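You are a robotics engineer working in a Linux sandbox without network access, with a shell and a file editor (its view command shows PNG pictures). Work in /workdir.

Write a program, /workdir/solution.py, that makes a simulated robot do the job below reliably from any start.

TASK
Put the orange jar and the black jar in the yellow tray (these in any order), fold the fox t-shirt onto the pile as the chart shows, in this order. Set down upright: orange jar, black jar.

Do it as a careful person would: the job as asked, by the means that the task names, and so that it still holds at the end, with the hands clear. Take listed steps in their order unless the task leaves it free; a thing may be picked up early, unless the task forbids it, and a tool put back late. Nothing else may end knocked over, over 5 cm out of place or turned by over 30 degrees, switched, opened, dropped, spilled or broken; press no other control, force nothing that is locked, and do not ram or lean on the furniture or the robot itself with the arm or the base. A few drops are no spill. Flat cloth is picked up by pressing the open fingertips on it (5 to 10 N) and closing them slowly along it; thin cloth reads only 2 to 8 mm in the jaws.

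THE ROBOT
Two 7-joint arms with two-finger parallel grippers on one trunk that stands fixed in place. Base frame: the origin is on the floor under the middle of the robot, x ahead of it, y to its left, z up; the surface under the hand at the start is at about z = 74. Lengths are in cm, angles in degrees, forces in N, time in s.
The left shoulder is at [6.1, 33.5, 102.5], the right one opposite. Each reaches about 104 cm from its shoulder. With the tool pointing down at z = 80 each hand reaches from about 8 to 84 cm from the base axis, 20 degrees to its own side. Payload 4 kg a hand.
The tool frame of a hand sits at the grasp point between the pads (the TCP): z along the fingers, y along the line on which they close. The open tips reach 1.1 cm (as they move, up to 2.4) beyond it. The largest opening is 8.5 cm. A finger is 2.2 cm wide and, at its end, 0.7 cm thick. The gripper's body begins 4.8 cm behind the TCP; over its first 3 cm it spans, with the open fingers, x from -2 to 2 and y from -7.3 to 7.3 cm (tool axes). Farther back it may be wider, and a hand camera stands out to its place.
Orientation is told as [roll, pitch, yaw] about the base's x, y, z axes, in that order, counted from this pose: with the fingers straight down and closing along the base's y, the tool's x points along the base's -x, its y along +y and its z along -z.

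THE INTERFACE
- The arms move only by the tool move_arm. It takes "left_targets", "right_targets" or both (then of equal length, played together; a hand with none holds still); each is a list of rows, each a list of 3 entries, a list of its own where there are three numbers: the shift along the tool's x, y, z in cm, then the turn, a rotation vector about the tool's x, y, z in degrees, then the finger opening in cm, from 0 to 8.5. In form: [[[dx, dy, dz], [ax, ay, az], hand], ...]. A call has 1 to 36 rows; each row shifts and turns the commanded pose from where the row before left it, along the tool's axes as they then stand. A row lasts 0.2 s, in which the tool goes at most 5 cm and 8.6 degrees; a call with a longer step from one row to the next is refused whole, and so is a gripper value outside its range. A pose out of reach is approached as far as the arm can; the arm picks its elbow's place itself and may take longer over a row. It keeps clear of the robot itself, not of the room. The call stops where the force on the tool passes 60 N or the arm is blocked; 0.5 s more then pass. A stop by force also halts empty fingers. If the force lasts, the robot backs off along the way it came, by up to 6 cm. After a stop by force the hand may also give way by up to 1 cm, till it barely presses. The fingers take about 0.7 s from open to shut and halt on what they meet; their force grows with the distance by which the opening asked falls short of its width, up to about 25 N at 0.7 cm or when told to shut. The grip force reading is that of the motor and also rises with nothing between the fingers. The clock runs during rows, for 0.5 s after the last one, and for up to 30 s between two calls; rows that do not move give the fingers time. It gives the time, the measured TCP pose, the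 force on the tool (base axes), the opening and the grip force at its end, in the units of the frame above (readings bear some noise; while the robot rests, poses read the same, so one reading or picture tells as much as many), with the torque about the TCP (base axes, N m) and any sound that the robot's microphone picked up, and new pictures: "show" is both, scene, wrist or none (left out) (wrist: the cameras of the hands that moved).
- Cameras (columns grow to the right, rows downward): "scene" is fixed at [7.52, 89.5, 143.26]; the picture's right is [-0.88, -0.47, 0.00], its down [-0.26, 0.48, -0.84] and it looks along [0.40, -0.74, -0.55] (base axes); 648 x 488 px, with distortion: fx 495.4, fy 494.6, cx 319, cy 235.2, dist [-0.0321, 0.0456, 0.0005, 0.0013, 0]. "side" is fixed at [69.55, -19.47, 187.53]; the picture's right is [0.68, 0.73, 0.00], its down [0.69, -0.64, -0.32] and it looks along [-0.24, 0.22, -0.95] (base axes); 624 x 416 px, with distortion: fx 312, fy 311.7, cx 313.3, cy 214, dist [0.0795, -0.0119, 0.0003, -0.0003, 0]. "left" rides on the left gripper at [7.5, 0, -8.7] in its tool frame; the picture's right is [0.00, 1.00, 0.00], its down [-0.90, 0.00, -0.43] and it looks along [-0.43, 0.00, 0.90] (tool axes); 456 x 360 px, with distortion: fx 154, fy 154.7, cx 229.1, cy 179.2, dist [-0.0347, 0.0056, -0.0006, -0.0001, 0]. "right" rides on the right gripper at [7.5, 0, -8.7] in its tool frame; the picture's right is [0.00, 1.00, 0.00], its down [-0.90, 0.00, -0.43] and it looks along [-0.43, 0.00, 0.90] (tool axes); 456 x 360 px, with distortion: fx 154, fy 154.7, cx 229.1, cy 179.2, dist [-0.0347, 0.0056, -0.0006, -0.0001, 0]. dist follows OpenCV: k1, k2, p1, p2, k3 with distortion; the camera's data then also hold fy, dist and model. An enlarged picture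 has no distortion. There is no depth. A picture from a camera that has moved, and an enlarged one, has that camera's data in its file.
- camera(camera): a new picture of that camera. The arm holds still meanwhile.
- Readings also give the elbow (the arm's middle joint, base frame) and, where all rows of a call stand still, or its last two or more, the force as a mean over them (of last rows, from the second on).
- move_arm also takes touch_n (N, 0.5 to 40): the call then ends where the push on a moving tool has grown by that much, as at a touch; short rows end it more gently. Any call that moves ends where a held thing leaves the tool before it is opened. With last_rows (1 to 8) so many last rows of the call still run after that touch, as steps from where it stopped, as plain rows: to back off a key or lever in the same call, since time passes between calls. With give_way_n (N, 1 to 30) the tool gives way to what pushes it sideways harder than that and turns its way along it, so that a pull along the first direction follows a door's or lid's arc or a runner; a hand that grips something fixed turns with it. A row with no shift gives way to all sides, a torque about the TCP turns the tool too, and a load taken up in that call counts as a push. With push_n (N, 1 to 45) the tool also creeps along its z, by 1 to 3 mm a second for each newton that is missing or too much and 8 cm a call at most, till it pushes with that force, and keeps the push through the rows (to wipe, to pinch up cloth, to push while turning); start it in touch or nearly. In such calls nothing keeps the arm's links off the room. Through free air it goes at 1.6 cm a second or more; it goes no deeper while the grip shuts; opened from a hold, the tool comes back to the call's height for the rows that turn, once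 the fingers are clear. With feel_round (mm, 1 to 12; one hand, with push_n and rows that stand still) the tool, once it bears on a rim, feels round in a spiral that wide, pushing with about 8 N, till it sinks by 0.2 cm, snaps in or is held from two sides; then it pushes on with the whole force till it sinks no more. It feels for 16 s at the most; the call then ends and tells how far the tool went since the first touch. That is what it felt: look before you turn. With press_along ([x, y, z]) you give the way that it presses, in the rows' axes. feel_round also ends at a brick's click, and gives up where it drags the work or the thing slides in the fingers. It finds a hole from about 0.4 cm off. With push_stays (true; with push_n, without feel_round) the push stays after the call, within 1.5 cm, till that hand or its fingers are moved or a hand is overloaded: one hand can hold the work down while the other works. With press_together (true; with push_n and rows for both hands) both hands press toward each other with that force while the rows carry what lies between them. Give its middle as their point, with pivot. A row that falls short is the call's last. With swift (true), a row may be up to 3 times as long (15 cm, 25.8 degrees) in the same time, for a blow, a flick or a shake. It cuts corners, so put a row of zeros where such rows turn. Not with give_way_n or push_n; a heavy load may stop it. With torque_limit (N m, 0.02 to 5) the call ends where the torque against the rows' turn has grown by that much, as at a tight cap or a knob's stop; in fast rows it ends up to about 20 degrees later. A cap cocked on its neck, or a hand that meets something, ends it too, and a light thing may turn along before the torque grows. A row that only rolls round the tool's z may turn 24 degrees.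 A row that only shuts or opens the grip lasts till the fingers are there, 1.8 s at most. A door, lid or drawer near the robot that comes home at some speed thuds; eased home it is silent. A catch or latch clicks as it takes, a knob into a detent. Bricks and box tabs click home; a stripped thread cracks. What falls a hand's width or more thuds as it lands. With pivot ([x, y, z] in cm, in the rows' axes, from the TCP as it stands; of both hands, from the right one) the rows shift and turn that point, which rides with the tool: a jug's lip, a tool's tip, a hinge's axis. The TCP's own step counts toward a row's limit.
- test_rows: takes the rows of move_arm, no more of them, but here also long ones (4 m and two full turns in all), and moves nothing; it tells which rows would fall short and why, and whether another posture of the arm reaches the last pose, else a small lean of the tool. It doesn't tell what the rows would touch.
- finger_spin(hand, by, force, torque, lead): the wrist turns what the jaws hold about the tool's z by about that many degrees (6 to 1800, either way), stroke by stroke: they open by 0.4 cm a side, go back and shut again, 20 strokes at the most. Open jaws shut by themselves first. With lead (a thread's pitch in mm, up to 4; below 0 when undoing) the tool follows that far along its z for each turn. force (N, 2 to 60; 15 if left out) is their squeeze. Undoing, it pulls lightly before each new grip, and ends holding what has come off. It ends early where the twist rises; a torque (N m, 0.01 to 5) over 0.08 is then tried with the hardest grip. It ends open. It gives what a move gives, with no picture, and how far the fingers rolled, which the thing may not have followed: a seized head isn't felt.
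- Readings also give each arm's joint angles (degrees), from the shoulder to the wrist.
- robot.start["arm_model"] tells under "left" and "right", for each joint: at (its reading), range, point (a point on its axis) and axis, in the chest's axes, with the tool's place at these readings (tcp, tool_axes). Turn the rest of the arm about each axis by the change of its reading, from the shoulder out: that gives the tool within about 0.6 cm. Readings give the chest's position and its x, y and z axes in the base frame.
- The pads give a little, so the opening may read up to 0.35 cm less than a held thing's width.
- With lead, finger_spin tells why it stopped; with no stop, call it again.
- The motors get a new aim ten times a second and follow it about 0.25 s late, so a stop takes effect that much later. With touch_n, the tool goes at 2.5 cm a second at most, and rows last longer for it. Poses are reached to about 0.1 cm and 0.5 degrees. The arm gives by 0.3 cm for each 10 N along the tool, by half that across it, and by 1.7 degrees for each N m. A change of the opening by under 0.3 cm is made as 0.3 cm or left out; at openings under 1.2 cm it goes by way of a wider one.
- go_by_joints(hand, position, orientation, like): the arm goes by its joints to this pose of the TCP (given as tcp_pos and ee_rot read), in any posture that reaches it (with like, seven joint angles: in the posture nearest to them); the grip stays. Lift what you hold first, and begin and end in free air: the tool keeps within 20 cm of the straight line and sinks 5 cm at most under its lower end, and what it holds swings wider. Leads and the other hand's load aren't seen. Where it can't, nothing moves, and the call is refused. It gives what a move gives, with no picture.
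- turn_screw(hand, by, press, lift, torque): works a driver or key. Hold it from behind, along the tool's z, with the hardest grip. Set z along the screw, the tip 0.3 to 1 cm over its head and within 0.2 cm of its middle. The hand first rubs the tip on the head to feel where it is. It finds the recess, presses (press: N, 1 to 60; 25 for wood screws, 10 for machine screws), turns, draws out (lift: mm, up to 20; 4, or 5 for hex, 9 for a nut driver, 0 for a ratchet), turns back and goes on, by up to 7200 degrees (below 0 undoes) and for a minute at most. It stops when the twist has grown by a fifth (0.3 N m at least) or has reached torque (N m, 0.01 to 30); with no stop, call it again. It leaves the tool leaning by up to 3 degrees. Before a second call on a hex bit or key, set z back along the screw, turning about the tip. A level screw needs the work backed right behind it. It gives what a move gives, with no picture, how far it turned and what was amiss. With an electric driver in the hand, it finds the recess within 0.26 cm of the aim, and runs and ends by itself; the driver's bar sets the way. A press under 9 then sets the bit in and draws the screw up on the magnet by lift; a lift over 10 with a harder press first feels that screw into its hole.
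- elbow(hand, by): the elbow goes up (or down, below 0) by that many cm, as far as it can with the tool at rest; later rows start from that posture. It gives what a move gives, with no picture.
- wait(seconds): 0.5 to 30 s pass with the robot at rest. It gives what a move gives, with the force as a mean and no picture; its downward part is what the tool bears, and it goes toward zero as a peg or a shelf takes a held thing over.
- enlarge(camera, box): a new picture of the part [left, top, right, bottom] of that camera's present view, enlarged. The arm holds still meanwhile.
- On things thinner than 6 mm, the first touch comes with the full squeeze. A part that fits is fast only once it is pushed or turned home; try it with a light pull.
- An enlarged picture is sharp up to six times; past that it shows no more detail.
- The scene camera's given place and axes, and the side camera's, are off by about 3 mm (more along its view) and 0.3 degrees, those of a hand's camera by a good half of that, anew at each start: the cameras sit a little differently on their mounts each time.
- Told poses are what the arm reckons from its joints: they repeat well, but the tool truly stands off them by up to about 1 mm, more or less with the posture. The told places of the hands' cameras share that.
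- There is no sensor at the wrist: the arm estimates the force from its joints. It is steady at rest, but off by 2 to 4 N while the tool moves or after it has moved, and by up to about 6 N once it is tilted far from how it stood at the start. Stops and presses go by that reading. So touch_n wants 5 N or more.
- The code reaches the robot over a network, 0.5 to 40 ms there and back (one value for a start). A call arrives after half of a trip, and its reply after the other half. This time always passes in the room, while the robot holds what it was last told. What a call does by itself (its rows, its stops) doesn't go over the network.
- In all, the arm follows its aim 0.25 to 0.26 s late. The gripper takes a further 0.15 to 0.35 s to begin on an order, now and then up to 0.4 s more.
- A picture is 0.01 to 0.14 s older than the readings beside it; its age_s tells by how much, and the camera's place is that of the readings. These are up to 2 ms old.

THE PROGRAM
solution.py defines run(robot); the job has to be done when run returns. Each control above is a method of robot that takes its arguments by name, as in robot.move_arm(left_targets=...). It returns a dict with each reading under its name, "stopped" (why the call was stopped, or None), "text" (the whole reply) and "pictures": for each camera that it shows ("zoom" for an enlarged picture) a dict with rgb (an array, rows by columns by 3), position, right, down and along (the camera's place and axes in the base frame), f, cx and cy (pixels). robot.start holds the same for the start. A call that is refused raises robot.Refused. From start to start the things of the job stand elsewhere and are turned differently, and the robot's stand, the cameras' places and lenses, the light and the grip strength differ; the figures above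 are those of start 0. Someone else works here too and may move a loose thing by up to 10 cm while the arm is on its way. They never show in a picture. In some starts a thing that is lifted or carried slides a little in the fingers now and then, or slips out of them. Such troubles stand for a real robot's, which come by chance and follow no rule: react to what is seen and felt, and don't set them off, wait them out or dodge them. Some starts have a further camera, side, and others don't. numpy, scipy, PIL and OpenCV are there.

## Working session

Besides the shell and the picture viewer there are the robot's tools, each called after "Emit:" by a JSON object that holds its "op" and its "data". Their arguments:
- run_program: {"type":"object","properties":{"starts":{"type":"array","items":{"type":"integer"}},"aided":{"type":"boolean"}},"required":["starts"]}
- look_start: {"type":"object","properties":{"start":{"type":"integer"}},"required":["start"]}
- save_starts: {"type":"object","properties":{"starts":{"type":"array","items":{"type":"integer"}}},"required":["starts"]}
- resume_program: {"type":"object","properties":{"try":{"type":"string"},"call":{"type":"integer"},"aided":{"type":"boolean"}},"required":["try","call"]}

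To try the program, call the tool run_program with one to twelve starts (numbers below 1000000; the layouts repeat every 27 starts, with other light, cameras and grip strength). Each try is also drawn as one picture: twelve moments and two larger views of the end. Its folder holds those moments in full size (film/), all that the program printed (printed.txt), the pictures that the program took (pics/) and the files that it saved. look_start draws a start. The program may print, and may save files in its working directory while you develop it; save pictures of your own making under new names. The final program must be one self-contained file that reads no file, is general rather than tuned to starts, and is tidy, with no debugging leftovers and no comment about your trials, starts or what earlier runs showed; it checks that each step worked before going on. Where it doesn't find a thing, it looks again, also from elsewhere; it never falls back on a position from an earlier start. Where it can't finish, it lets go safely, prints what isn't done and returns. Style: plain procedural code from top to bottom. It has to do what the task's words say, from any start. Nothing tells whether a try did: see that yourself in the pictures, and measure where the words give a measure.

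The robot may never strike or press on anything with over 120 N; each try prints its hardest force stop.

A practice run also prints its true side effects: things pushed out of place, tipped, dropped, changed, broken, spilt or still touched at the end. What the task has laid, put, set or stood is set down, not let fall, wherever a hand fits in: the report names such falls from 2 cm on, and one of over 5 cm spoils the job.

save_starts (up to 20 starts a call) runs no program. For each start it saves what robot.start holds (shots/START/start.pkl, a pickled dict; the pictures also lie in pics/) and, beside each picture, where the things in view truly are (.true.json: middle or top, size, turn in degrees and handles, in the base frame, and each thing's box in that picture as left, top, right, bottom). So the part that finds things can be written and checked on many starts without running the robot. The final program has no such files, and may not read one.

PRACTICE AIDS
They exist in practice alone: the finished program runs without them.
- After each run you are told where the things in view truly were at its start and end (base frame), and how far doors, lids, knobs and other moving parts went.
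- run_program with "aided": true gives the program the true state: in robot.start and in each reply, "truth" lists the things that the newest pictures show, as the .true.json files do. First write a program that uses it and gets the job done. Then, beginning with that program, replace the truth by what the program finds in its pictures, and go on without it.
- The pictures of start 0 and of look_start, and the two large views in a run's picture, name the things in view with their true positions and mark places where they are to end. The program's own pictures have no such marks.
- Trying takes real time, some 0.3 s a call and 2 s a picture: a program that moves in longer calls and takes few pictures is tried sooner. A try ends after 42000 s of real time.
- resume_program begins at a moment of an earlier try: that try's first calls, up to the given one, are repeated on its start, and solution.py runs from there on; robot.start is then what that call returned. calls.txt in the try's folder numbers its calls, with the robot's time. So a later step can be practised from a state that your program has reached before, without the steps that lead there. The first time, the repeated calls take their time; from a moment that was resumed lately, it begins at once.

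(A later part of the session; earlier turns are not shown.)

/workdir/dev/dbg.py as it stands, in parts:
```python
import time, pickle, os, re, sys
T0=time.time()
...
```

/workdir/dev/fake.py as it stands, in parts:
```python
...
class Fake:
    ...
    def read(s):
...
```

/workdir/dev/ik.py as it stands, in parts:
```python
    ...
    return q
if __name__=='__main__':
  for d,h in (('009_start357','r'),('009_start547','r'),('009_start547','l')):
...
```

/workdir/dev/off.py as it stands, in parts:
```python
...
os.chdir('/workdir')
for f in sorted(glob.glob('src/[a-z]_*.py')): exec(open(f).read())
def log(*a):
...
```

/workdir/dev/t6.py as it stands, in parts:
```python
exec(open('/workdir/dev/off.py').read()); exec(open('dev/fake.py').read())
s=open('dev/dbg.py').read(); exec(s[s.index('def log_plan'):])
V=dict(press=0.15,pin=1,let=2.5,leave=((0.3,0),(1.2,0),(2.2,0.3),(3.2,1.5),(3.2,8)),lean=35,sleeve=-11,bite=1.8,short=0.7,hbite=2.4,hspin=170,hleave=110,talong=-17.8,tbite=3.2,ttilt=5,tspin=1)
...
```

Emit:
{"op": "run_program", "data": {"starts": [972,1000,1029,1058,1086,1114,1144,1172,1201,1235,1266,1295], "aided": true}}

```text
start 972: the program crashed; ended at 0 s after 0 calls; force stops 0; side effects: none; picture: runs/015_start972/film.png
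truly, at the start (base frame, cm): orange jar middle [36.1, 47.5, 76.6], turned -117.0 degrees; jar tray top [55.8, 47.4, 74.4], turned -103.0 degrees; black jar middle [40.8, 39.0, 76.6], turned -89.0 degrees; fox t-shirt middle [71.7, -37.6, 77.6], its own corners (two of the hem, then the upper outer ends) [[64.4, -34.6, 74.2], [71.5, -36.3, 74.2], [72.7, -47.9, 74.1], [69.7, -27.9, 74.1]], the middle of its top edge [78.9, -41.8, 74.5], 19% lying open; yellow tray middle [55.8, 47.4, 75.2], turned -103.0 degrees
truly, at the end (base frame, cm): orange jar middle [36.1, 47.5, 76.6], turned -117.0 degrees; jar tray top [55.8, 47.4, 74.4], turned -103.0 degrees; black jar middle [40.8, 39.0, 76.6], turned -89.0 degrees; fox t-shirt middle [71.7, -37.6, 77.6], its own corners (two of the hem, then the upper outer ends) [[64.4, -34.6, 74.2], [71.5, -36.3, 74.2], [72.7, -47.9, 74.1], [69.7, -27.9, 74.1]], the middle of its top edge [78.9, -41.8, 74.5], 19% lying open; yellow tray middle [55.8, 47.4, 75.2], turned -103.0 degrees
Traceback (most recent call last):
  File "solution.py", line 1271, in run
    V.update(press=0.15,pin=1,let=2.5,leave=((0.3,0),(1.2,0),(2.2,0.3),(3.2,1.5),(3.2,8)),short=0.7,talong=-17.8,tspin=1,
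    ^
NameError: name 'V' is not defined

start 1000: the program crashed; ended at 0 s after 0 calls; force stops 0; side effects: none; picture: runs/015_start1000/film.png
truly, at the start (base frame, cm): orange jar middle [34.4, 45.2, 76.6], turned -81.0 degrees; jar tray top [53.0, 44.2, 74.4], turned -70.0 degrees; black jar middle [38.9, 37.1, 76.6], turned -84.0 degrees; fox t-shirt middle [69.6, -37.7, 77.6], its own corners (two of the hem, then the upper outer ends) [[62.3, -40.9, 74.2], [68.5, -37.0, 74.2], [77.7, -44.2, 74.1], [61.2, -32.4, 74.1]], the middle of its top edge [77.6, -35.5, 74.5], 20% lying open; yellow tray middle [53.0, 44.2, 75.2], turned -70.0 degrees
truly, at the end (base frame, cm): orange jar middle [34.4, 45.2, 76.6], turned -81.0 degrees; jar tray top [53.0, 44.2, 74.4], turned -70.0 degrees; black jar middle [38.9, 37.1, 76.6], turned -84.0 degrees; fox t-shirt middle [69.6, -37.7, 77.6], its own corners (two of the hem, then the upper outer ends) [[62.3, -40.9, 74.2], [68.5, -37.0, 74.2], [77.7, -44.2, 74.1], [61.2, -32.4, 74.1]], the middle of its top edge [77.6, -35.5, 74.5], 20% lying open; yellow tray middle [53.0, 44.2, 75.2], turned -70.0 degrees
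Traceback (most recent call last):
  File "solution.py", line 1271, in run
    V.update(press=0.15,pin=1,let=2.5,leave=((0.3,0),(1.2,0),(2.2,0.3),(3.2,1.5),(3.2,8)),short=0.7,talong=-17.8,tspin=1,
    ^
NameError: name 'V' is not defined

start 1029: the program crashed; ended at 0 s after 0 calls; force stops 0; side effects: none; picture: runs/015_start1029/film.png
truly, at the start (base frame, cm): orange jar middle [34.2, 33.7, 76.6], turned -88.0 degrees; jar tray top [53.2, 26.6, 74.4], turned -117.0 degrees; black jar middle [39.2, 27.5, 76.6], turned -74.0 degrees; fox t-shirt middle [71.6, -41.9, 77.6], its own corners (two of the hem, then the upper outer ends) [[63.7, -42.0, 74.2], [70.9, -40.8, 74.2], [76.4, -51.1, 74.1], [66.0, -33.6, 74.1]], the middle of its top edge [79.9, -43.0, 74.5], 19% lying open; yellow tray middle [53.2, 26.6, 75.2], turned -117.0 degrees; folded shirt middle [38.6, -37.8, 77.1], turned -95.0 degrees; folded shirt middle [39.6, -38.0, 75.0], turned -98.0 degrees
truly, at the end (base frame, cm): orange jar middle [34.2, 33.7, 76.6], turned -88.0 degrees; jar tray top [53.2, 26.6, 74.4], turned -117.0 degrees; black jar middle [39.2, 27.5, 76.6], turned -74.0 degrees; fox t-shirt middle [71.6, -41.9, 77.6], its own corners (two of the hem, then the upper outer ends) [[63.7, -42.0, 74.2], [70.9, -40.8, 74.2], [76.4, -51.1, 74.1], [66.0, -33.6, 74.1]], the middle of its top edge [79.9, -43.0, 74.5], 19% lying open; yellow tray middle [53.2, 26.6, 75.2], turned -117.0 degrees; folded shirt middle [38.6, -37.8, 77.1], turned -95.0 degrees; folded shirt middle [39.6, -38.0, 75.0], turned -98.0 degrees
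Traceback (most recent call last):
  File "solution.py", line 1271, in run
    V.update(press=0.15,pin=1,let=2.5,leave=((0.3,0),(1.2,0),(2.2,0.3),(3.2,1.5),(3.2,8)),short=0.7,talong=-17.8,tspin=1,
    ^
NameError: name 'V' is not defined

start 1058: the program crashed; ended at 0 s after 0 calls; force stops 0; side effects: none; picture: runs/015_start1058/film.png
truly, at the start (base frame, cm): orange jar middle [34.6, 45.2, 76.6], turned -75.0 degrees; jar tray top [53.8, 42.6, 74.4], turned -119.0 degrees; black jar middle [41.2, 39.1, 76.6], turned -97.0 degrees; fox t-shirt middle [73.2, -32.7, 77.6], its own corners (two of the hem, then the upper outer ends) [[65.4, -31.3, 74.2], [72.7, -31.5, 74.2], [76.3, -42.6, 74.1], [69.2, -23.6, 74.1]], the middle of its top edge [81.1, -35.3, 74.5], 19% lying open; yellow tray middle [53.8, 42.6, 75.2], turned -119.0 degrees; folding chart middle [83.9, 0.3, 87.3], turned -102.0 degrees; folded shirt middle [41.8, -39.8, 77.1], turned -106.0 degrees; folded shirt middle [42.8, -39.8, 75.0], turned -108.0 degrees
truly, at the end (base frame, cm): orange jar middle [34.6, 45.2, 76.6], turned -75.0 degrees; jar tray top [53.8, 42.6, 74.4], turned -119.0 degrees; black jar middle [41.2, 39.1, 76.6], turned -97.0 degrees; fox t-shirt middle [73.2, -32.7, 77.6], its own corners (two of the hem, then the upper outer ends) [[65.4, -31.3, 74.2], [72.7, -31.5, 74.2], [76.3, -42.6, 74.1], [69.2, -23.6, 74.1]], the middle of its top edge [81.1, -35.3, 74.5], 19% lying open; yellow tray middle [53.8, 42.6, 75.2], turned -119.0 degrees; folding chart middle [83.9, 0.3, 87.3], turned -102.0 degrees; folded shirt middle [41.8, -39.8, 77.1], turned -106.0 degrees; folded shirt middle [42.8, -39.8, 75.0], turned -108.0 degrees
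Traceback (most recent call last):
  File "solution.py", line 1271, in run
    V.update(press=0.15,pin=1,let=2.5,leave=((0.3,0),(1.2,0),(2.2,0.3),(3.2,1.5),(3.2,8)),short=0.7,talong=-17.8,tspin=1,
    ^
NameError: name 'V' is not defined

start 1086: the program crashed; ended at 0 s after 0 calls; force stops 0; side effects: none; picture: runs/015_start1086/film.png
truly, at the start (base frame, cm): orange jar middle [38.2, 62.0, 76.6], turned -103.0 degrees; jar tray top [58.1, 49.7, 74.4], turned -119.0 degrees; black jar middle [42.5, 51.2, 76.6], turned -103.0 degrees; fox t-shirt middle [73.4, -16.1, 77.6], its own corners (two of the hem, then the upper outer ends) [[66.0, -13.2, 74.2], [73.2, -14.8, 74.2], [74.5, -26.4, 74.1], [71.3, -6.4, 74.1]], the middle of its top edge [80.6, -20.3, 74.5], 19% lying open; folded shirt middle [42.2, -24.4, 77.1], turned -86.0 degrees; folded shirt middle [43.4, -23.7, 75.0], turned -89.0 degrees
truly, at the end (base frame, cm): orange jar middle [38.2, 62.0, 76.6], turned -103.0 degrees; jar tray top [58.1, 49.7, 74.4], turned -119.0 degrees; black jar middle [42.5, 51.2, 76.6], turned -103.0 degrees; fox t-shirt middle [73.4, -16.1, 77.6], its own corners (two of the hem, then the upper outer ends) [[66.0, -13.2, 74.2], [73.2, -14.8, 74.2], [74.5, -26.4, 74.1], [71.3, -6.4, 74.1]], the middle of its top edge [80.6, -20.3, 74.5], 19% lying open; folded shirt middle [42.2, -24.4, 77.1], turned -86.0 degrees; folded shirt middle [43.4, -23.7, 75.0], turned -89.0 degrees
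Traceback (most recent call last):
  File "solution.py", line 1271, in run
    V.update(press=0.15,pin=1,let=2.5,leave=((0.3,0),(1.2,0),(2.2,0.3),(3.2,1.5),(3.2,8)),short=0.7,talong=-17.8,tspin=1,
    ^
NameError: name 'V' is not defined

start 1114: the program crashed; ended at 0 s after 0 calls; force stops 0; side effects: none; picture: runs/015_start1114/film.png
truly, at the start (base frame, cm): orange jar middle [33.9, 47.4, 76.6], turned -97.0 degrees; jar tray top [58.1, 43.6, 74.4], turned -67.0 degrees; black jar middle [38.3, 37.1, 76.6], turned -104.0 degrees; fox t-shirt middle [68.8, -32.5, 77.6], its own corners (two of the hem, then the upper outer ends) [[61.4, -29.7, 74.2], [68.5, -31.2, 74.2], [70.0, -42.8, 74.1], [66.6, -22.8, 74.1]], the middle of its top edge [76.1, -36.6, 74.5], 20% lying open; yellow tray middle [58.1, 43.6, 75.2], turned -67.0 degrees
truly, at the end (base frame, cm): orange jar middle [33.9, 47.4, 76.6], turned -97.0 degrees; jar tray top [58.1, 43.6, 74.4], turned -67.0 degrees; black jar middle [38.3, 37.1, 76.6], turned -104.0 degrees; fox t-shirt middle [68.8, -32.5, 77.6], its own corners (two of the hem, then the upper outer ends) [[61.4, -29.7, 74.2], [68.5, -31.2, 74.2], [70.0, -42.8, 74.1], [66.6, -22.8, 74.1]], the middle of its top edge [76.1, -36.6, 74.5], 20% lying open; yellow tray middle [58.1, 43.6, 75.2], turned -67.0 degrees
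Traceback (most recent call last):
  File "solution.py", line 1271, in run
    V.update(press=0.15,pin=1,let=2.5,leave=((0.3,0),(1.2,0),(2.2,0.3),(3.2,1.5),(3.2,8)),short=0.7,talong=-17.8,tspin=1,
    ^
NameError: name 'V' is not defined

start 1144: the program crashed; ended at 0 s after 0 calls; force stops 0; side effects: none; picture: runs/015_start1144/film.png
truly, at the start (base frame, cm): orange jar middle [36.2, 43.8, 76.6], turned -94.0 degrees; jar tray top [57.7, 47.4, 74.4], turned -63.0 degrees; black jar middle [41.1, 35.7, 76.6], turned -69.0 degrees; fox t-shirt middle [71.4, -35.7, 77.6], its own corners (two of the hem, then the upper outer ends) [[63.8, -33.7, 74.2], [71.0, -34.5, 74.2], [73.6, -45.9, 74.1], [68.2, -26.3, 74.1]], the middle of its top edge [79.1, -39.0, 74.5], 20% lying open; yellow tray middle [57.7, 47.4, 75.2], turned -63.0 degrees; folded shirt middle [39.3, -30.5, 77.1], turned -94.0 degrees; folded shirt middle [40.3, -30.5, 75.0], turned -96.0 degrees
truly, at the end (base frame, cm): orange jar middle [36.2, 43.8, 76.6], turned -94.0 degrees; jar tray top [57.7, 47.4, 74.4], turned -63.0 degrees; black jar middle [41.1, 35.7, 76.6], turned -69.0 degrees; fox t-shirt middle [71.4, -35.7, 77.6], its own corners (two of the hem, then the upper outer ends) [[63.8, -33.7, 74.2], [71.0, -34.5, 74.2], [73.6, -45.9, 74.1], [68.2, -26.3, 74.1]], the middle of its top edge [79.1, -39.0, 74.5], 20% lying open; yellow tray middle [57.7, 47.4, 75.2], turned -63.0 degrees; folded shirt middle [39.3, -30.5, 77.1], turned -94.0 degrees; folded shirt middle [40.3, -30.5, 75.0], turned -96.0 degrees
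Traceback (most recent call last):
  File "solution.py", line 1271, in run
    V.update(press=0.15,pin=1,let=2.5,leave=((0.3,0),(1.2,0),(2.2,0.3),(3.2,1.5),(3.2,8)),short=0.7,talong=-17.8,tspin=1,
    ^
NameError: name 'V' is not defined

start 1172: the program crashed; ended at 0 s after 0 calls; force stops 0; side effects: none; picture: runs/015_start1172/film.png
truly, at the start (base frame, cm): orange jar middle [41.4, 47.8, 76.6], turned -81.0 degrees; jar tray top [56.9, 34.8, 74.4], turned -84.0 degrees; black jar middle [42.8, 35.3, 76.6], turned -108.0 degrees; fox t-shirt middle [76.6, -35.0, 77.6], its own corners (two of the hem, then the upper outer ends) [[69.3, -38.0, 74.2], [75.5, -34.3, 74.2], [84.5, -41.7, 74.1], [68.3, -29.5, 74.1]], the middle of its top edge [84.7, -33.0, 74.5], 19% lying open; yellow tray middle [56.9, 34.8, 75.2], turned -84.0 degrees; folded shirt middle [47.0, -33.0, 77.1], turned -80.0 degrees; folded shirt middle [48.1, -31.9, 75.0], turned -83.0 degrees
truly, at the end (base frame, cm): orange jar middle [41.4, 47.8, 76.6], turned -81.0 degrees; jar tray top [56.9, 34.8, 74.4], turned -84.0 degrees; black jar middle [42.8, 35.3, 76.6], turned -108.0 degrees; fox t-shirt middle [76.6, -35.0, 77.6], its own corners (two of the hem, then the upper outer ends) [[69.3, -38.0, 74.2], [75.5, -34.3, 74.2], [84.5, -41.7, 74.1], [68.3, -29.5, 74.1]], the middle of its top edge [84.7, -33.0, 74.5], 19% lying open; yellow tray middle [56.9, 34.8, 75.2], turned -84.0 degrees; folded shirt middle [47.0, -33.0, 77.1], turned -80.0 degrees; folded shirt middle [48.1, -31.9, 75.0], turned -83.0 degrees
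Traceback (most recent call last):
  File "solution.py", line 1271, in run
    V.update(press=0.15,pin=1,let=2.5,leave=((0.3,0),(1.2,0),(2.2,0.3),(3.2,1.5),(3.2,8)),short=0.7,talong=-17.8,tspin=1,
    ^
NameError: name 'V' is not defined

start 1201: the program crashed; ended at 0 s after 0 calls; force stops 0; side effects: none; picture: runs/015_start1201/film.png
truly, at the start (base frame, cm): orange jar middle [34.4, 46.4, 76.6], turned -99.0 degrees; jar tray top [53.4, 46.4, 74.4], turned -70.0 degrees; black jar middle [41.0, 38.5, 76.6], turned -73.0 degrees; fox t-shirt middle [73.0, -31.1, 77.6], its own corners (two of the hem, then the upper outer ends) [[65.2, -32.1, 74.2], [72.2, -30.0, 74.2], [79.0, -39.6, 74.1], [66.5, -23.5, 74.1]], the middle of its top edge [81.4, -31.2, 74.5], 19% lying open; yellow tray middle [53.4, 46.4, 75.2], turned -70.0 degrees; folded shirt middle [40.2, -37.5, 77.1], turned -94.0 degrees; folded shirt middle [41.2, -37.6, 75.0], turned -96.0 degrees
truly, at the end (base frame, cm): orange jar middle [34.4, 46.4, 76.6], turned -99.0 degrees; jar tray top [53.4, 46.4, 74.4], turned -70.0 degrees; black jar middle [41.0, 38.5, 76.6], turned -73.0 degrees; fox t-shirt middle [73.0, -31.1, 77.6], its own corners (two of the hem, then the upper outer ends) [[65.2, -32.1, 74.2], [72.2, -30.0, 74.2], [79.0, -39.6, 74.1], [66.5, -23.5, 74.1]], the middle of its top edge [81.4, -31.2, 74.5], 19% lying open; yellow tray middle [53.4, 46.4, 75.2], turned -70.0 degrees; folded shirt middle [40.2, -37.5, 77.1], turned -94.0 degrees; folded shirt middle [41.2, -37.6, 75.0], turned -96.0 degrees
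Traceback (most recent call last):
  File "solution.py", line 1271, in run
    V.update(press=0.15,pin=1,let=2.5,leave=((0.3,0),(1.2,0),(2.2,0.3),(3.2,1.5),(3.2,8)),short=0.7,talong=-17.8,tspin=1,
    ^
NameError: name 'V' is not defined

start 1235: the program crashed; ended at 0 s after 0 calls; force stops 0; side effects: none; picture: runs/015_start1235/film.png
truly, at the start (base frame, cm): orange jar middle [33.5, 28.6, 76.6], turned -107.0 degrees; jar tray top [57.0, 19.5, 74.4], turned -114.0 degrees; black jar middle [40.0, 20.4, 76.6], turned -104.0 degrees; fox t-shirt middle [71.2, -56.5, 77.6], its own corners (two of the hem, then the upper outer ends) [[63.6, -54.5, 74.2], [70.8, -55.3, 74.2], [73.6, -66.6, 74.1], [67.9, -47.1, 74.1]], the middle of its top edge [78.9, -59.7, 74.5], 20% lying open; yellow tray middle [57.0, 19.5, 75.2], turned -114.0 degrees; folded shirt middle [41.3, -60.6, 77.1], turned -105.0 degrees; folded shirt middle [42.3, -60.5, 75.0], turned -108.0 degrees; folding chart middle [85.5, -21.6, 87.3], turned -97.0 degrees
truly, at the end (base frame, cm): orange jar middle [33.5, 28.6, 76.6], turned -107.0 degrees; jar tray top [57.0, 19.5, 74.4], turned -114.0 degrees; black jar middle [40.0, 20.4, 76.6], turned -104.0 degrees; fox t-shirt middle [71.2, -56.5, 77.6], its own corners (two of the hem, then the upper outer ends) [[63.6, -54.5, 74.2], [70.8, -55.3, 74.2], [73.6, -66.6, 74.1], [67.9, -47.1, 74.1]], the middle of its top edge [78.9, -59.7, 74.5], 20% lying open; yellow tray middle [57.0, 19.5, 75.2], turned -114.0 degrees; folded shirt middle [41.3, -60.6, 77.1], turned -105.0 degrees; folded shirt middle [42.3, -60.5, 75.0], turned -108.0 degrees; folding chart middle [85.5, -21.6, 87.3], turned -97.0 degrees
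Traceback (most recent call last):
  File "solution.py", line 1271, in run
    V.update(press=0.15,pin=1,let=2.5,leave=((0.3,0),(1.2,0),(2.2,0.3),(3.2,1.5),(3.2,8)),short=0.7,talong=-17.8,tspin=1,
    ^
NameError: name 'V' is not defined

start 1266: the program crashed; ended at 0 s after 0 calls; force stops 0; side effects: none; picture: runs/015_start1266/film.png
truly, at the start (base frame, cm): orange jar middle [29.0, 33.0, 76.6], turned -98.0 degrees; jar tray top [51.7, 18.7, 74.4], turned -99.0 degrees; black jar middle [32.1, 25.2, 76.6], turned -82.0 degrees; fox t-shirt middle [64.8, -49.0, 77.6], its own corners (two of the hem, then the upper outer ends) [[56.9, -49.4, 74.2], [64.0, -47.9, 74.2], [70.0, -57.9, 74.1], [58.8, -41.0, 74.1]], the middle of its top edge [73.1, -49.7, 74.5], 20% lying open; folded shirt middle [37.0, -41.7, 77.1], turned -65.0 degrees; folded shirt middle [37.7, -41.1, 75.0], turned -67.0 degrees; yellow tray middle [51.7, 18.7, 75.2], turned -99.0 degrees
truly, at the end (base frame, cm): orange jar middle [29.0, 33.0, 76.6], turned -98.0 degrees; jar tray top [51.7, 18.7, 74.4], turned -99.0 degrees; black jar middle [32.1, 25.2, 76.6], turned -82.0 degrees; fox t-shirt middle [64.8, -49.0, 77.6], its own corners (two of the hem, then the upper outer ends) [[56.9, -49.4, 74.2], [64.0, -47.9, 74.2], [70.0, -57.9, 74.1], [58.8, -41.0, 74.1]], the middle of its top edge [73.1, -49.7, 74.5], 20% lying open; folded shirt middle [37.0, -41.7, 77.1], turned -65.0 degrees; folded shirt middle [37.7, -41.1, 75.0], turned -67.0 degrees; yellow tray middle [51.7, 18.7, 75.2], turned -99.0 degrees
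Traceback (most recent call last):
  File "solution.py", line 1271, in run
    V.update(press=0.15,pin=1,let=2.5,leave=((0.3,0),(1.2,0),(2.2,0.3),(3.2,1.5),(3.2,8)),short=0.7,talong=-17.8,tspin=1,
    ^
NameError: name 'V' is not defined

start 1295: the program crashed; ended at 0 s after 0 calls; force stops 0; side effects: none; picture: runs/015_start1295/film.png
truly, at the start (base frame, cm): orange jar middle [32.9, 24.6, 76.6], turned -83.0 degrees; jar tray top [55.9, 18.1, 74.4], turned -56.0 degrees; black jar middle [40.4, 18.9, 76.6], turned -111.0 degrees; fox t-shirt middle [70.8, -56.8, 77.6], its own corners (two of the hem, then the upper outer ends) [[62.9, -57.7, 74.2], [70.0, -55.8, 74.2], [76.5, -65.5, 74.1], [64.4, -49.2, 74.1]], the middle of its top edge [79.1, -57.2, 74.5], 20% lying open; yellow tray middle [55.9, 18.1, 75.2], turned -56.0 degrees
truly, at the end (base frame, cm): orange jar middle [32.9, 24.6, 76.6], turned -83.0 degrees; jar tray top [55.9, 18.1, 74.4], turned -56.0 degrees; black jar middle [40.4, 18.9, 76.6], turned -111.0 degrees; fox t-shirt middle [70.8, -56.8, 77.6], its own corners (two of the hem, then the upper outer ends) [[62.9, -57.7, 74.2], [70.0, -55.8, 74.2], [76.5, -65.5, 74.1], [64.4, -49.2, 74.1]], the middle of its top edge [79.1, -57.2, 74.5], 20% lying open; yellow tray middle [55.9, 18.1, 75.2], turned -56.0 degrees
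Traceback (most recent call last):
  File "solution.py", line 1271, in run
    V.update(press=0.15,pin=1,let=2.5,leave=((0.3,0),(1.2,0),(2.2,0.3),(3.2,1.5),(3.2,8)),short=0.7,talong=-17.8,tspin=1,
    ^
NameError: name 'V' is not defined
```

```bash
cd /workdir && echo 'V={}' >> dev/dbg.py && cat > dev/build.py <<'E'
# usage: build.py dev/eN.py  -> solution.py (debug build), with a check for undefined names and V keys
import sys,glob,dis,builtins,re,types
s=''.join(open(f).read() for f in sorted(glob.glob('src/[a-z]_*.py'))+['dev/dbg.py']+sys.argv[1:])
code=compile(s,'solution.py','exec')
def walk(c):
    yield c
    for k in c.co_consts:
        if isinstance(k,types.CodeType): yield from walk(k)
have={i.argval for i in dis.get_instructions(code) if i.opname in('STORE_NAME','STORE_GLOBAL')}|set(dir(builtins))|{'__name__'}
miss={(c.co_name,i.argval) for c in walk(code) for i in dis.get_instructions(c) if i.opname in('LOAD_GLOBAL','LOAD_NAME') and i.argval not in have}
keys={k for k in re.findall(r'V\[["\'](\w+)',s) if not re.search(r'[(, ]'+k+'=',s[s.index('import time, pickle'):])}
assert not miss and not keys and 'run' in have,(miss,keys)
open('solution.py','w').write(s); print('built',len(s.splitlines()))
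E
python3 dev/build.py dev/e9.py
```

```text
built 1296
```

Emit:
{"op": "run_program", "data": {"starts": [972,1000,1029,1058,1086,1114,1144,1172,1201,1235,1266,1295], "aided": true}}

```text
start 972: the program ran to its end; ended at 121 s after 76 calls; force stops 0; side effects: none; picture: runs/016_start972/film.png
truly, at the start (base frame, cm): orange jar middle [36.1, 47.5, 76.6], turned -117.0 degrees; jar tray top [55.8, 47.4, 74.4], turned -103.0 degrees; black jar middle [40.8, 39.0, 76.6], turned -89.0 degrees; fox t-shirt middle [71.7, -37.6, 77.6], its own corners (two of the hem, then the upper outer ends) [[64.4, -34.6, 74.2], [71.5, -36.3, 74.2], [72.7, -47.9, 74.1], [69.7, -27.9, 74.1]], the middle of its top edge [78.9, -41.8, 74.5], 19% lying open; yellow tray middle [55.8, 47.4, 75.2], turned -103.0 degrees
truly, at the end (base frame, cm): orange jar middle [54.9, 44.0, 77.0], turned -64.0 degrees; jar tray top [55.8, 47.4, 74.4], turned -103.0 degrees; black jar middle [56.9, 50.6, 77.0], turned 178.0 degrees; fox t-shirt middle [68.3, 17.1, 77.7], its own corners (two of the hem, then the upper outer ends) [[72.4, 22.8, 74.2], [67.3, 23.6, 74.2], [67.1, 4.6, 74.3], [66.2, 24.0, 75.8]], the middle of its top edge [73.2, 19.7, 76.1], 16% lying open; folding chart middle [83.9, -3.2, 87.3], turned -86.0 degrees; yellow tray middle [55.8, 47.4, 75.2], turned -103.0 degrees

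start 1000: the program ran to its end; ended at 214 s after 126 calls; force stops 0; side effects: none; picture: runs/016_start1000/film.png
truly, at the start (base frame, cm): orange jar middle [34.4, 45.2, 76.6], turned -81.0 degrees; jar tray top [53.0, 44.2, 74.4], turned -70.0 degrees; black jar middle [38.9, 37.1, 76.6], turned -84.0 degrees; fox t-shirt middle [69.6, -37.7, 77.6], its own corners (two of the hem, then the upper outer ends) [[62.3, -40.9, 74.2], [68.5, -37.0, 74.2], [77.7, -44.2, 74.1], [61.2, -32.4, 74.1]], the middle of its top edge [77.6, -35.5, 74.5], 20% lying open; yellow tray middle [53.0, 44.2, 75.2], turned -70.0 degrees
truly, at the end (base frame, cm): orange jar middle [51.9, 47.4, 77.0], turned -170.0 degrees; jar tray top [53.0, 44.2, 74.4], turned -70.0 degrees; black jar middle [54.0, 40.6, 77.0], turned 41.0 degrees; fox t-shirt middle [39.0, -49.9, 79.0], its own corners (two of the hem, then the upper outer ends) [[37.6, -52.1, 78.3], [42.4, -59.6, 75.8], [39.2, -55.5, 78.7], [39.4, -33.4, 74.8]], the middle of its top edge [47.4, -47.8, 78.3], 29% lying open; folded shirt middle [40.8, -45.7, 77.1], turned -98.0 degrees; folded shirt middle [41.8, -46.0, 75.0], turned -101.0 degrees; yellow tray middle [53.0, 44.2, 75.2], turned -70.0 degrees; folding chart middle [87.2, 7.8, 87.3], turned -107.0 degrees

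start 1029: the program ran to its end; ended at 215 s after 129 calls; force stops 0; side effects: none; picture: runs/016_start1029/film.png
truly, at the start (base frame, cm): orange jar middle [34.2, 33.7, 76.6], turned -88.0 degrees; jar tray top [53.2, 26.6, 74.4], turned -117.0 degrees; black jar middle [39.2, 27.5, 76.6], turned -74.0 degrees; fox t-shirt middle [71.6, -41.9, 77.6], its own corners (two of the hem, then the upper outer ends) [[63.7, -42.0, 74.2], [70.9, -40.8, 74.2], [76.4, -51.1, 74.1], [66.0, -33.6, 74.1]], the middle of its top edge [79.9, -43.0, 74.5], 19% lying open; yellow tray middle [53.2, 26.6, 75.2], turned -117.0 degrees; folded shirt middle [38.6, -37.8, 77.1], turned -95.0 degrees; folded shirt middle [39.6, -38.0, 75.0], turned -98.0 degrees
truly, at the end (base frame, cm): orange jar middle [51.6, 23.5, 77.0], turned -22.0 degrees; jar tray top [53.2, 26.6, 74.4], turned -117.0 degrees; black jar middle [54.7, 29.8, 77.0], turned -171.0 degrees; fox t-shirt middle [38.0, -35.8, 80.1], its own corners (two of the hem, then the upper outer ends) [[48.8, -35.0, 79.2], [48.7, -40.4, 79.4], [30.3, -34.3, 81.2], [39.1, -30.6, 80.0]], the middle of its top edge [38.6, -26.9, 82.6], 27% lying open; yellow tray middle [53.2, 26.6, 75.2], turned -117.0 degrees; folded shirt middle [38.6, -37.8, 77.1], turned -95.0 degrees; folded shirt middle [39.6, -38.0, 75.0], turned -98.0 degrees

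start 1058: the program ran to its end; ended at 219 s after 128 calls; force stops 0; side effects: none; picture: runs/016_start1058/film.png
truly, at the start (base frame, cm): orange jar middle [34.6, 45.2, 76.6], turned -75.0 degrees; jar tray top [53.8, 42.6, 74.4], turned -119.0 degrees; black jar middle [41.2, 39.1, 76.6], turned -97.0 degrees; fox t-shirt middle [73.2, -32.7, 77.6], its own corners (two of the hem, then the upper outer ends) [[65.4, -31.3, 74.2], [72.7, -31.5, 74.2], [76.3, -42.6, 74.1], [69.2, -23.6, 74.1]], the middle of its top edge [81.1, -35.3, 74.5], 19% lying open; yellow tray middle [53.8, 42.6, 75.2], turned -119.0 degrees; folding chart middle [83.9, 0.3, 87.3], turned -102.0 degrees; folded shirt middle [41.8, -39.8, 77.1], turned -106.0 degrees; folded shirt middle [42.8, -39.8, 75.0], turned -108.0 degrees
truly, at the end (base frame, cm): orange jar middle [52.0, 39.2, 77.0], turned -36.0 degrees; jar tray top [53.8, 42.6, 74.4], turned -119.0 degrees; black jar middle [55.9, 45.6, 77.0], turned 145.0 degrees; fox t-shirt middle [37.6, -42.8, 78.8], its own corners (two of the hem, then the upper outer ends) [[52.9, -36.6, 78.5], [47.0, -47.9, 79.6], [38.2, -48.5, 78.6], [29.1, -37.8, 74.7]], the middle of its top edge [41.2, -41.4, 80.4], 36% lying open; folded shirt middle [41.8, -39.8, 77.1], turned -106.0 degrees; folded shirt middle [42.8, -39.8, 75.0], turned -108.0 degrees; yellow tray middle [53.8, 42.6, 75.2], turned -119.0 degrees; folding chart middle [83.9, 0.3, 87.3], turned -102.0 degrees

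start 1086: the program ran to its end; ended at 207 s after 129 calls; force stops 0; side effects: none; picture: runs/016_start1086/film.png
truly, at the start (base frame, cm): orange jar middle [38.2, 62.0, 76.6], turned -103.0 degrees; jar tray top [58.1, 49.7, 74.4], turned -119.0 degrees; black jar middle [42.5, 51.2, 76.6], turned -103.0 degrees; fox t-shirt middle [73.4, -16.1, 77.6], its own corners (two of the hem, then the upper outer ends) [[66.0, -13.2, 74.2], [73.2, -14.8, 74.2], [74.5, -26.4, 74.1], [71.3, -6.4, 74.1]], the middle of its top edge [80.6, -20.3, 74.5], 19% lying open; folded shirt middle [42.2, -24.4, 77.1], turned -86.0 degrees; folded shirt middle [43.4, -23.7, 75.0], turned -89.0 degrees
truly, at the end (base frame, cm): orange jar middle [59.7, 52.4, 77.0], turned 96.0 degrees; jar tray top [58.1, 49.7, 74.4], turned -119.0 degrees; black jar middle [56.4, 46.1, 77.0], turned -88.0 degrees; fox t-shirt middle [42.3, -26.5, 79.3], its own corners (two of the hem, then the upper outer ends) [[51.6, -14.5, 81.6], [50.9, -34.5, 78.7], [42.4, -34.0, 78.1], [43.7, -25.2, 78.6]], the middle of its top edge [51.3, -25.1, 81.9], 29% lying open; folded shirt middle [42.2, -24.4, 77.1], turned -86.0 degrees; folded shirt middle [43.4, -23.7, 75.0], turned -89.0 degrees; yellow tray middle [58.1, 49.7, 75.2], turned -119.0 degrees

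start 1114: the program ran to its end; ended at 215 s after 127 calls; force stops 0; side effects: none; picture: runs/016_start1114/film.png
truly, at the start (base frame, cm): orange jar middle [33.9, 47.4, 76.6], turned -97.0 degrees; jar tray top [58.1, 43.6, 74.4], turned -67.0 degrees; black jar middle [38.3, 37.1, 76.6], turned -104.0 degrees; fox t-shirt middle [68.8, -32.5, 77.6], its own corners (two of the hem, then the upper outer ends) [[61.4, -29.7, 74.2], [68.5, -31.2, 74.2], [70.0, -42.8, 74.1], [66.6, -22.8, 74.1]], the middle of its top edge [76.1, -36.6, 74.5], 20% lying open; yellow tray middle [58.1, 43.6, 75.2], turned -67.0 degrees
truly, at the end (base frame, cm): orange jar middle [56.9, 46.7, 77.0], turned 169.0 degrees; jar tray top [58.1, 43.6, 74.4], turned -67.0 degrees; black jar middle [59.6, 40.0, 77.0], turned 13.0 degrees; fox t-shirt middle [39.3, -49.5, 79.8], its own corners (two of the hem, then the upper outer ends) [[39.2, -41.1, 81.5], [44.3, -46.5, 81.8], [41.9, -48.7, 79.3], [29.9, -50.8, 80.0]], the middle of its top edge [39.7, -48.1, 81.2], 26% lying open; folded shirt middle [40.4, -46.0, 77.1], turned -68.0 degrees; folded shirt middle [41.1, -45.2, 75.0], turned -70.0 degrees; yellow tray middle [58.1, 43.6, 75.2], turned -67.0 degrees; folding chart middle [80.6, -1.2, 87.3], turned -99.0 degrees

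start 1144: the program ran to its end; ended at 176 s after 109 calls; force stops 0; side effects: none; picture: runs/016_start1144/film.png
truly, at the start (base frame, cm): orange jar middle [36.2, 43.8, 76.6], turned -94.0 degrees; jar tray top [57.7, 47.4, 74.4], turned -63.0 degrees; black jar middle [41.1, 35.7, 76.6], turned -69.0 degrees; fox t-shirt middle [71.4, -35.7, 77.6], its own corners (two of the hem, then the upper outer ends) [[63.8, -33.7, 74.2], [71.0, -34.5, 74.2], [73.6, -45.9, 74.1], [68.2, -26.3, 74.1]], the middle of its top edge [79.1, -39.0, 74.5], 20% lying open; yellow tray middle [57.7, 47.4, 75.2], turned -63.0 degrees; folded shirt middle [39.3, -30.5, 77.1], turned -94.0 degrees; folded shirt middle [40.3, -30.5, 75.0], turned -96.0 degrees
truly, at the end (base frame, cm): orange jar middle [56.1, 50.6, 77.0], turned -177.0 degrees; jar tray top [57.7, 47.4, 74.4], turned -63.0 degrees; black jar middle [59.7, 43.8, 77.0], turned 54.0 degrees; fox t-shirt middle [47.4, 15.9, 74.8], its own corners (two of the hem, then the upper outer ends) [[69.4, 20.6, 75.5], [68.5, 8.6, 75.6], [37.4, 9.6, 76.7], [40.2, 18.9, 76.6]], the middle of its top edge [28.0, 17.2, 74.2], 54% lying open; folded shirt middle [39.3, -30.5, 77.1], turned -94.0 degrees; folded shirt middle [40.3, -30.5, 75.0], turned -96.0 degrees; folding chart middle [81.8, -2.6, 87.3], turned -98.0 degrees

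start 1172: the program ran to its end; ended at 224 s after 129 calls; force stops 0; side effects: none; picture: runs/016_start1172/film.png
truly, at the start (base frame, cm): orange jar middle [41.4, 47.8, 76.6], turned -81.0 degrees; jar tray top [56.9, 34.8, 74.4], turned -84.0 degrees; black jar middle [42.8, 35.3, 76.6], turned -108.0 degrees; fox t-shirt middle [76.6, -35.0, 77.6], its own corners (two of the hem, then the upper outer ends) [[69.3, -38.0, 74.2], [75.5, -34.3, 74.2], [84.5, -41.7, 74.1], [68.3, -29.5, 74.1]], the middle of its top edge [84.7, -33.0, 74.5], 19% lying open; yellow tray middle [56.9, 34.8, 75.2], turned -84.0 degrees; folded shirt middle [47.0, -33.0, 77.1], turned -80.0 degrees; folded shirt middle [48.1, -31.9, 75.0], turned -83.0 degrees
truly, at the end (base frame, cm): orange jar middle [56.8, 38.4, 77.0], turned 173.0 degrees; jar tray top [56.9, 34.8, 74.4], turned -84.0 degrees; black jar middle [57.4, 30.8, 77.0], turned -14.0 degrees; fox t-shirt middle [47.9, -34.3, 79.8], its own corners (two of the hem, then the upper outer ends) [[55.8, -26.3, 78.5], [55.3, -40.0, 81.4], [48.1, -38.2, 78.9], [45.6, -29.7, 79.9]], the middle of its top edge [55.7, -33.4, 80.4], 26% lying open; folded shirt middle [47.0, -33.0, 77.1], turned -80.0 degrees; yellow tray middle [56.9, 34.8, 75.2], turned -84.0 degrees; folded shirt middle [48.1, -31.9, 75.0], turned -83.0 degrees

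start 1201: the program ran to its end; ended at 216 s after 127 calls; force stops 0; side effects: none; picture: runs/016_start1201/film.png
truly, at the start (base frame, cm): orange jar middle [34.4, 46.4, 76.6], turned -99.0 degrees; jar tray top [53.4, 46.4, 74.4], turned -70.0 degrees; black jar middle [41.0, 38.5, 76.6], turned -73.0 degrees; fox t-shirt middle [73.0, -31.1, 77.6], its own corners (two of the hem, then the upper outer ends) [[65.2, -32.1, 74.2], [72.2, -30.0, 74.2], [79.0, -39.6, 74.1], [66.5, -23.5, 74.1]], the middle of its top edge [81.4, -31.2, 74.5], 19% lying open; yellow tray middle [53.4, 46.4, 75.2], turned -70.0 degrees; folded shirt middle [40.2, -37.5, 77.1], turned -94.0 degrees; folded shirt middle [41.2, -37.6, 75.0], turned -96.0 degrees
truly, at the end (base frame, cm): orange jar middle [52.4, 49.8, 77.0], turned 167.0 degrees; jar tray top [53.4, 46.4, 74.4], turned -70.0 degrees; black jar middle [54.4, 43.1, 77.0], turned 29.0 degrees; fox t-shirt middle [39.7, -36.9, 80.0], its own corners (two of the hem, then the upper outer ends) [[53.4, -37.0, 78.3], [48.9, -40.9, 80.7], [31.4, -38.7, 81.3], [39.2, -32.6, 80.0]], the middle of its top edge [39.4, -30.0, 82.7], 27% lying open; folded shirt middle [40.2, -37.5, 77.1], turned -94.0 degrees; folded shirt middle [41.2, -37.6, 75.0], turned -96.0 degrees; yellow tray middle [53.4, 46.4, 75.2], turned -70.0 degrees; folding chart middle [83.5, 5.3, 87.3], turned -73.0 degrees

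start 1235: the program ran to its end; ended at 227 s after 135 calls; force stops 0; side effects: none; picture: runs/016_start1235/film.png
truly, at the start (base frame, cm): orange jar middle [33.5, 28.6, 76.6], turned -107.0 degrees; jar tray top [57.0, 19.5, 74.4], turned -114.0 degrees; black jar middle [40.0, 20.4, 76.6], turned -104.0 degrees; fox t-shirt middle [71.2, -56.5, 77.6], its own corners (two of the hem, then the upper outer ends) [[63.6, -54.5, 74.2], [70.8, -55.3, 74.2], [73.6, -66.6, 74.1], [67.9, -47.1, 74.1]], the middle of its top edge [78.9, -59.7, 74.5], 20% lying open; yellow tray middle [57.0, 19.5, 75.2], turned -114.0 degrees; folded shirt middle [41.3, -60.6, 77.1], turned -105.0 degrees; folded shirt middle [42.3, -60.5, 75.0], turned -108.0 degrees; folding chart middle [85.5, -21.6, 87.3], turned -97.0 degrees
truly, at the end (base frame, cm): orange jar middle [55.6, 15.8, 77.0], turned -16.0 degrees; jar tray top [57.0, 19.5, 74.4], turned -114.0 degrees; black jar middle [58.3, 22.3, 77.0], turned 165.0 degrees; fox t-shirt middle [41.0, -62.2, 79.6], its own corners (two of the hem, then the upper outer ends) [[51.5, -57.3, 81.8], [49.1, -68.4, 79.7], [37.6, -67.2, 78.7], [41.5, -57.5, 79.3]], the middle of its top edge [46.5, -61.7, 83.2], 28% lying open; yellow tray middle [57.0, 19.5, 75.2], turned -114.0 degrees; folded shirt middle [41.3, -60.6, 77.1], turned -105.0 degrees; folded shirt middle [42.3, -60.5, 75.0], turned -108.0 degrees

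start 1266: the program ran to its end; ended at 294 s after 168 calls; force stops 0; side effects: none; picture: runs/016_start1266/film.png
truly, at the start (base frame, cm): orange jar middle [29.0, 33.0, 76.6], turned -98.0 degrees; jar tray top [51.7, 18.7, 74.4], turned -99.0 degrees; black jar middle [32.1, 25.2, 76.6], turned -82.0 degrees; fox t-shirt middle [64.8, -49.0, 77.6], its own corners (two of the hem, then the upper outer ends) [[56.9, -49.4, 74.2], [64.0, -47.9, 74.2], [70.0, -57.9, 74.1], [58.8, -41.0, 74.1]], the middle of its top edge [73.1, -49.7, 74.5], 20% lying open; folded shirt middle [37.0, -41.7, 77.1], turned -65.0 degrees; folded shirt middle [37.7, -41.1, 75.0], turned -67.0 degrees; yellow tray middle [51.7, 18.7, 75.2], turned -99.0 degrees
truly, at the end (base frame, cm): orange jar middle [51.8, 24.0, 77.0], turned 164.0 degrees; jar tray top [51.1, 20.5, 74.4], turned -98.0 degrees; black jar middle [51.0, 17.2, 77.0], turned 108.0 degrees; fox t-shirt middle [38.4, -42.5, 79.9], its own corners (two of the hem, then the upper outer ends) [[43.2, -30.8, 79.4], [48.0, -43.0, 79.7], [41.4, -49.0, 78.6], [37.0, -38.5, 78.7]], the middle of its top edge [44.5, -39.3, 82.3], 25% lying open; yellow tray middle [51.1, 20.5, 75.2], turned -98.0 degrees; folded shirt middle [37.0, -41.7, 77.1], turned -65.0 degrees; folded shirt middle [37.7, -41.1, 75.0], turned -67.0 degrees; folding chart middle [79.7, -9.3, 87.3], turned -98.0 degrees

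start 1295: the program ran to its end; ended at 217 s after 128 calls; force stops 0; side effects: none; picture: runs/016_start1295/film.png
truly, at the start (base frame, cm): orange jar middle [32.9, 24.6, 76.6], turned -83.0 degrees; jar tray top [55.9, 18.1, 74.4], turned -56.0 degrees; black jar middle [40.4, 18.9, 76.6], turned -111.0 degrees; fox t-shirt middle [70.8, -56.8, 77.6], its own corners (two of the hem, then the upper outer ends) [[62.9, -57.7, 74.2], [70.0, -55.8, 74.2], [76.5, -65.5, 74.1], [64.4, -49.2, 74.1]], the middle of its top edge [79.1, -57.2, 74.5], 20% lying open; yellow tray middle [55.9, 18.1, 75.2], turned -56.0 degrees
truly, at the end (base frame, cm): orange jar middle [54.0, 21.4, 77.0], turned -121.0 degrees; jar tray top [55.9, 18.1, 74.4], turned -56.0 degrees; black jar middle [58.2, 14.5, 77.0], turned 36.0 degrees; fox t-shirt middle [38.0, -68.0, 79.8], its own corners (two of the hem, then the upper outer ends) [[54.0, -61.4, 75.9], [47.0, -68.6, 82.5], [34.3, -71.2, 79.7], [29.8, -64.2, 79.6]], the middle of its top edge [37.7, -65.7, 80.0], 27% lying open; yellow tray middle [55.9, 18.1, 75.2], turned -56.0 degrees; folded shirt middle [38.3, -63.9, 77.1], turned -93.0 degrees; folded shirt middle [39.3, -64.0, 75.0], turned -96.0 degrees
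```

```bash
cd /workdir; python3 dev/stage.py 016_start1 hang "[3,4,5]" 25 330 9 0.6; for d in runs/016*; do echo $d $(grep -h "SIDE\|OK\|APART" $d/log.txt | cut -d']' -f2) $(grep -c "left the tool" $d/log.txt); done
```

```text
runs/016_start1000 APART 45.37 APART 26.93 SIDE 0 1.5 -11 OK False OK True OK True OK True 0
runs/016_start1029 APART 45.13 APART 24.81 SIDE 35 2.3 -11 OK True OK True OK True OK True 0
runs/016_start1058 APART 45.53 APART 27.12 SIDE 0 2.3 -11 OK True OK True OK True OK True 0
runs/016_start1086 APART 45.16 APART 26.96 SIDE 35 1.5 -8.5 OK True OK True OK True OK True 0
runs/016_start1114 APART 45.51 APART 27.1 SIDE 0 1.5 -8.5 OK True OK True OK True OK True 0
runs/016_start1144 APART 43.56 APART 28.04 SIDE 35 2.3 -8.5 OK True OK True OK False 0
runs/016_start1172 APART 44.25 APART 26.37 SIDE 0 2.3 -8.5 OK True OK True OK True OK True 0
runs/016_start1201 APART 45.67 APART 28.63 SIDE 35 1.5 -10 OK True OK True OK True OK True 0
runs/016_start1235 APART 45.08 APART 27.05 SIDE 0 1.5 -10 OK True OK True OK True OK True 0
runs/016_start1266 APART 43.05 APART 26.14 SIDE 35 2.3 -10 OK True OK True OK True OK True 0
runs/016_start1295 APART 41.74 APART 26.12 SIDE 0 2.3 -10 OK True OK True OK True OK True 0
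runs/016_start972 APART 44.95 1
```

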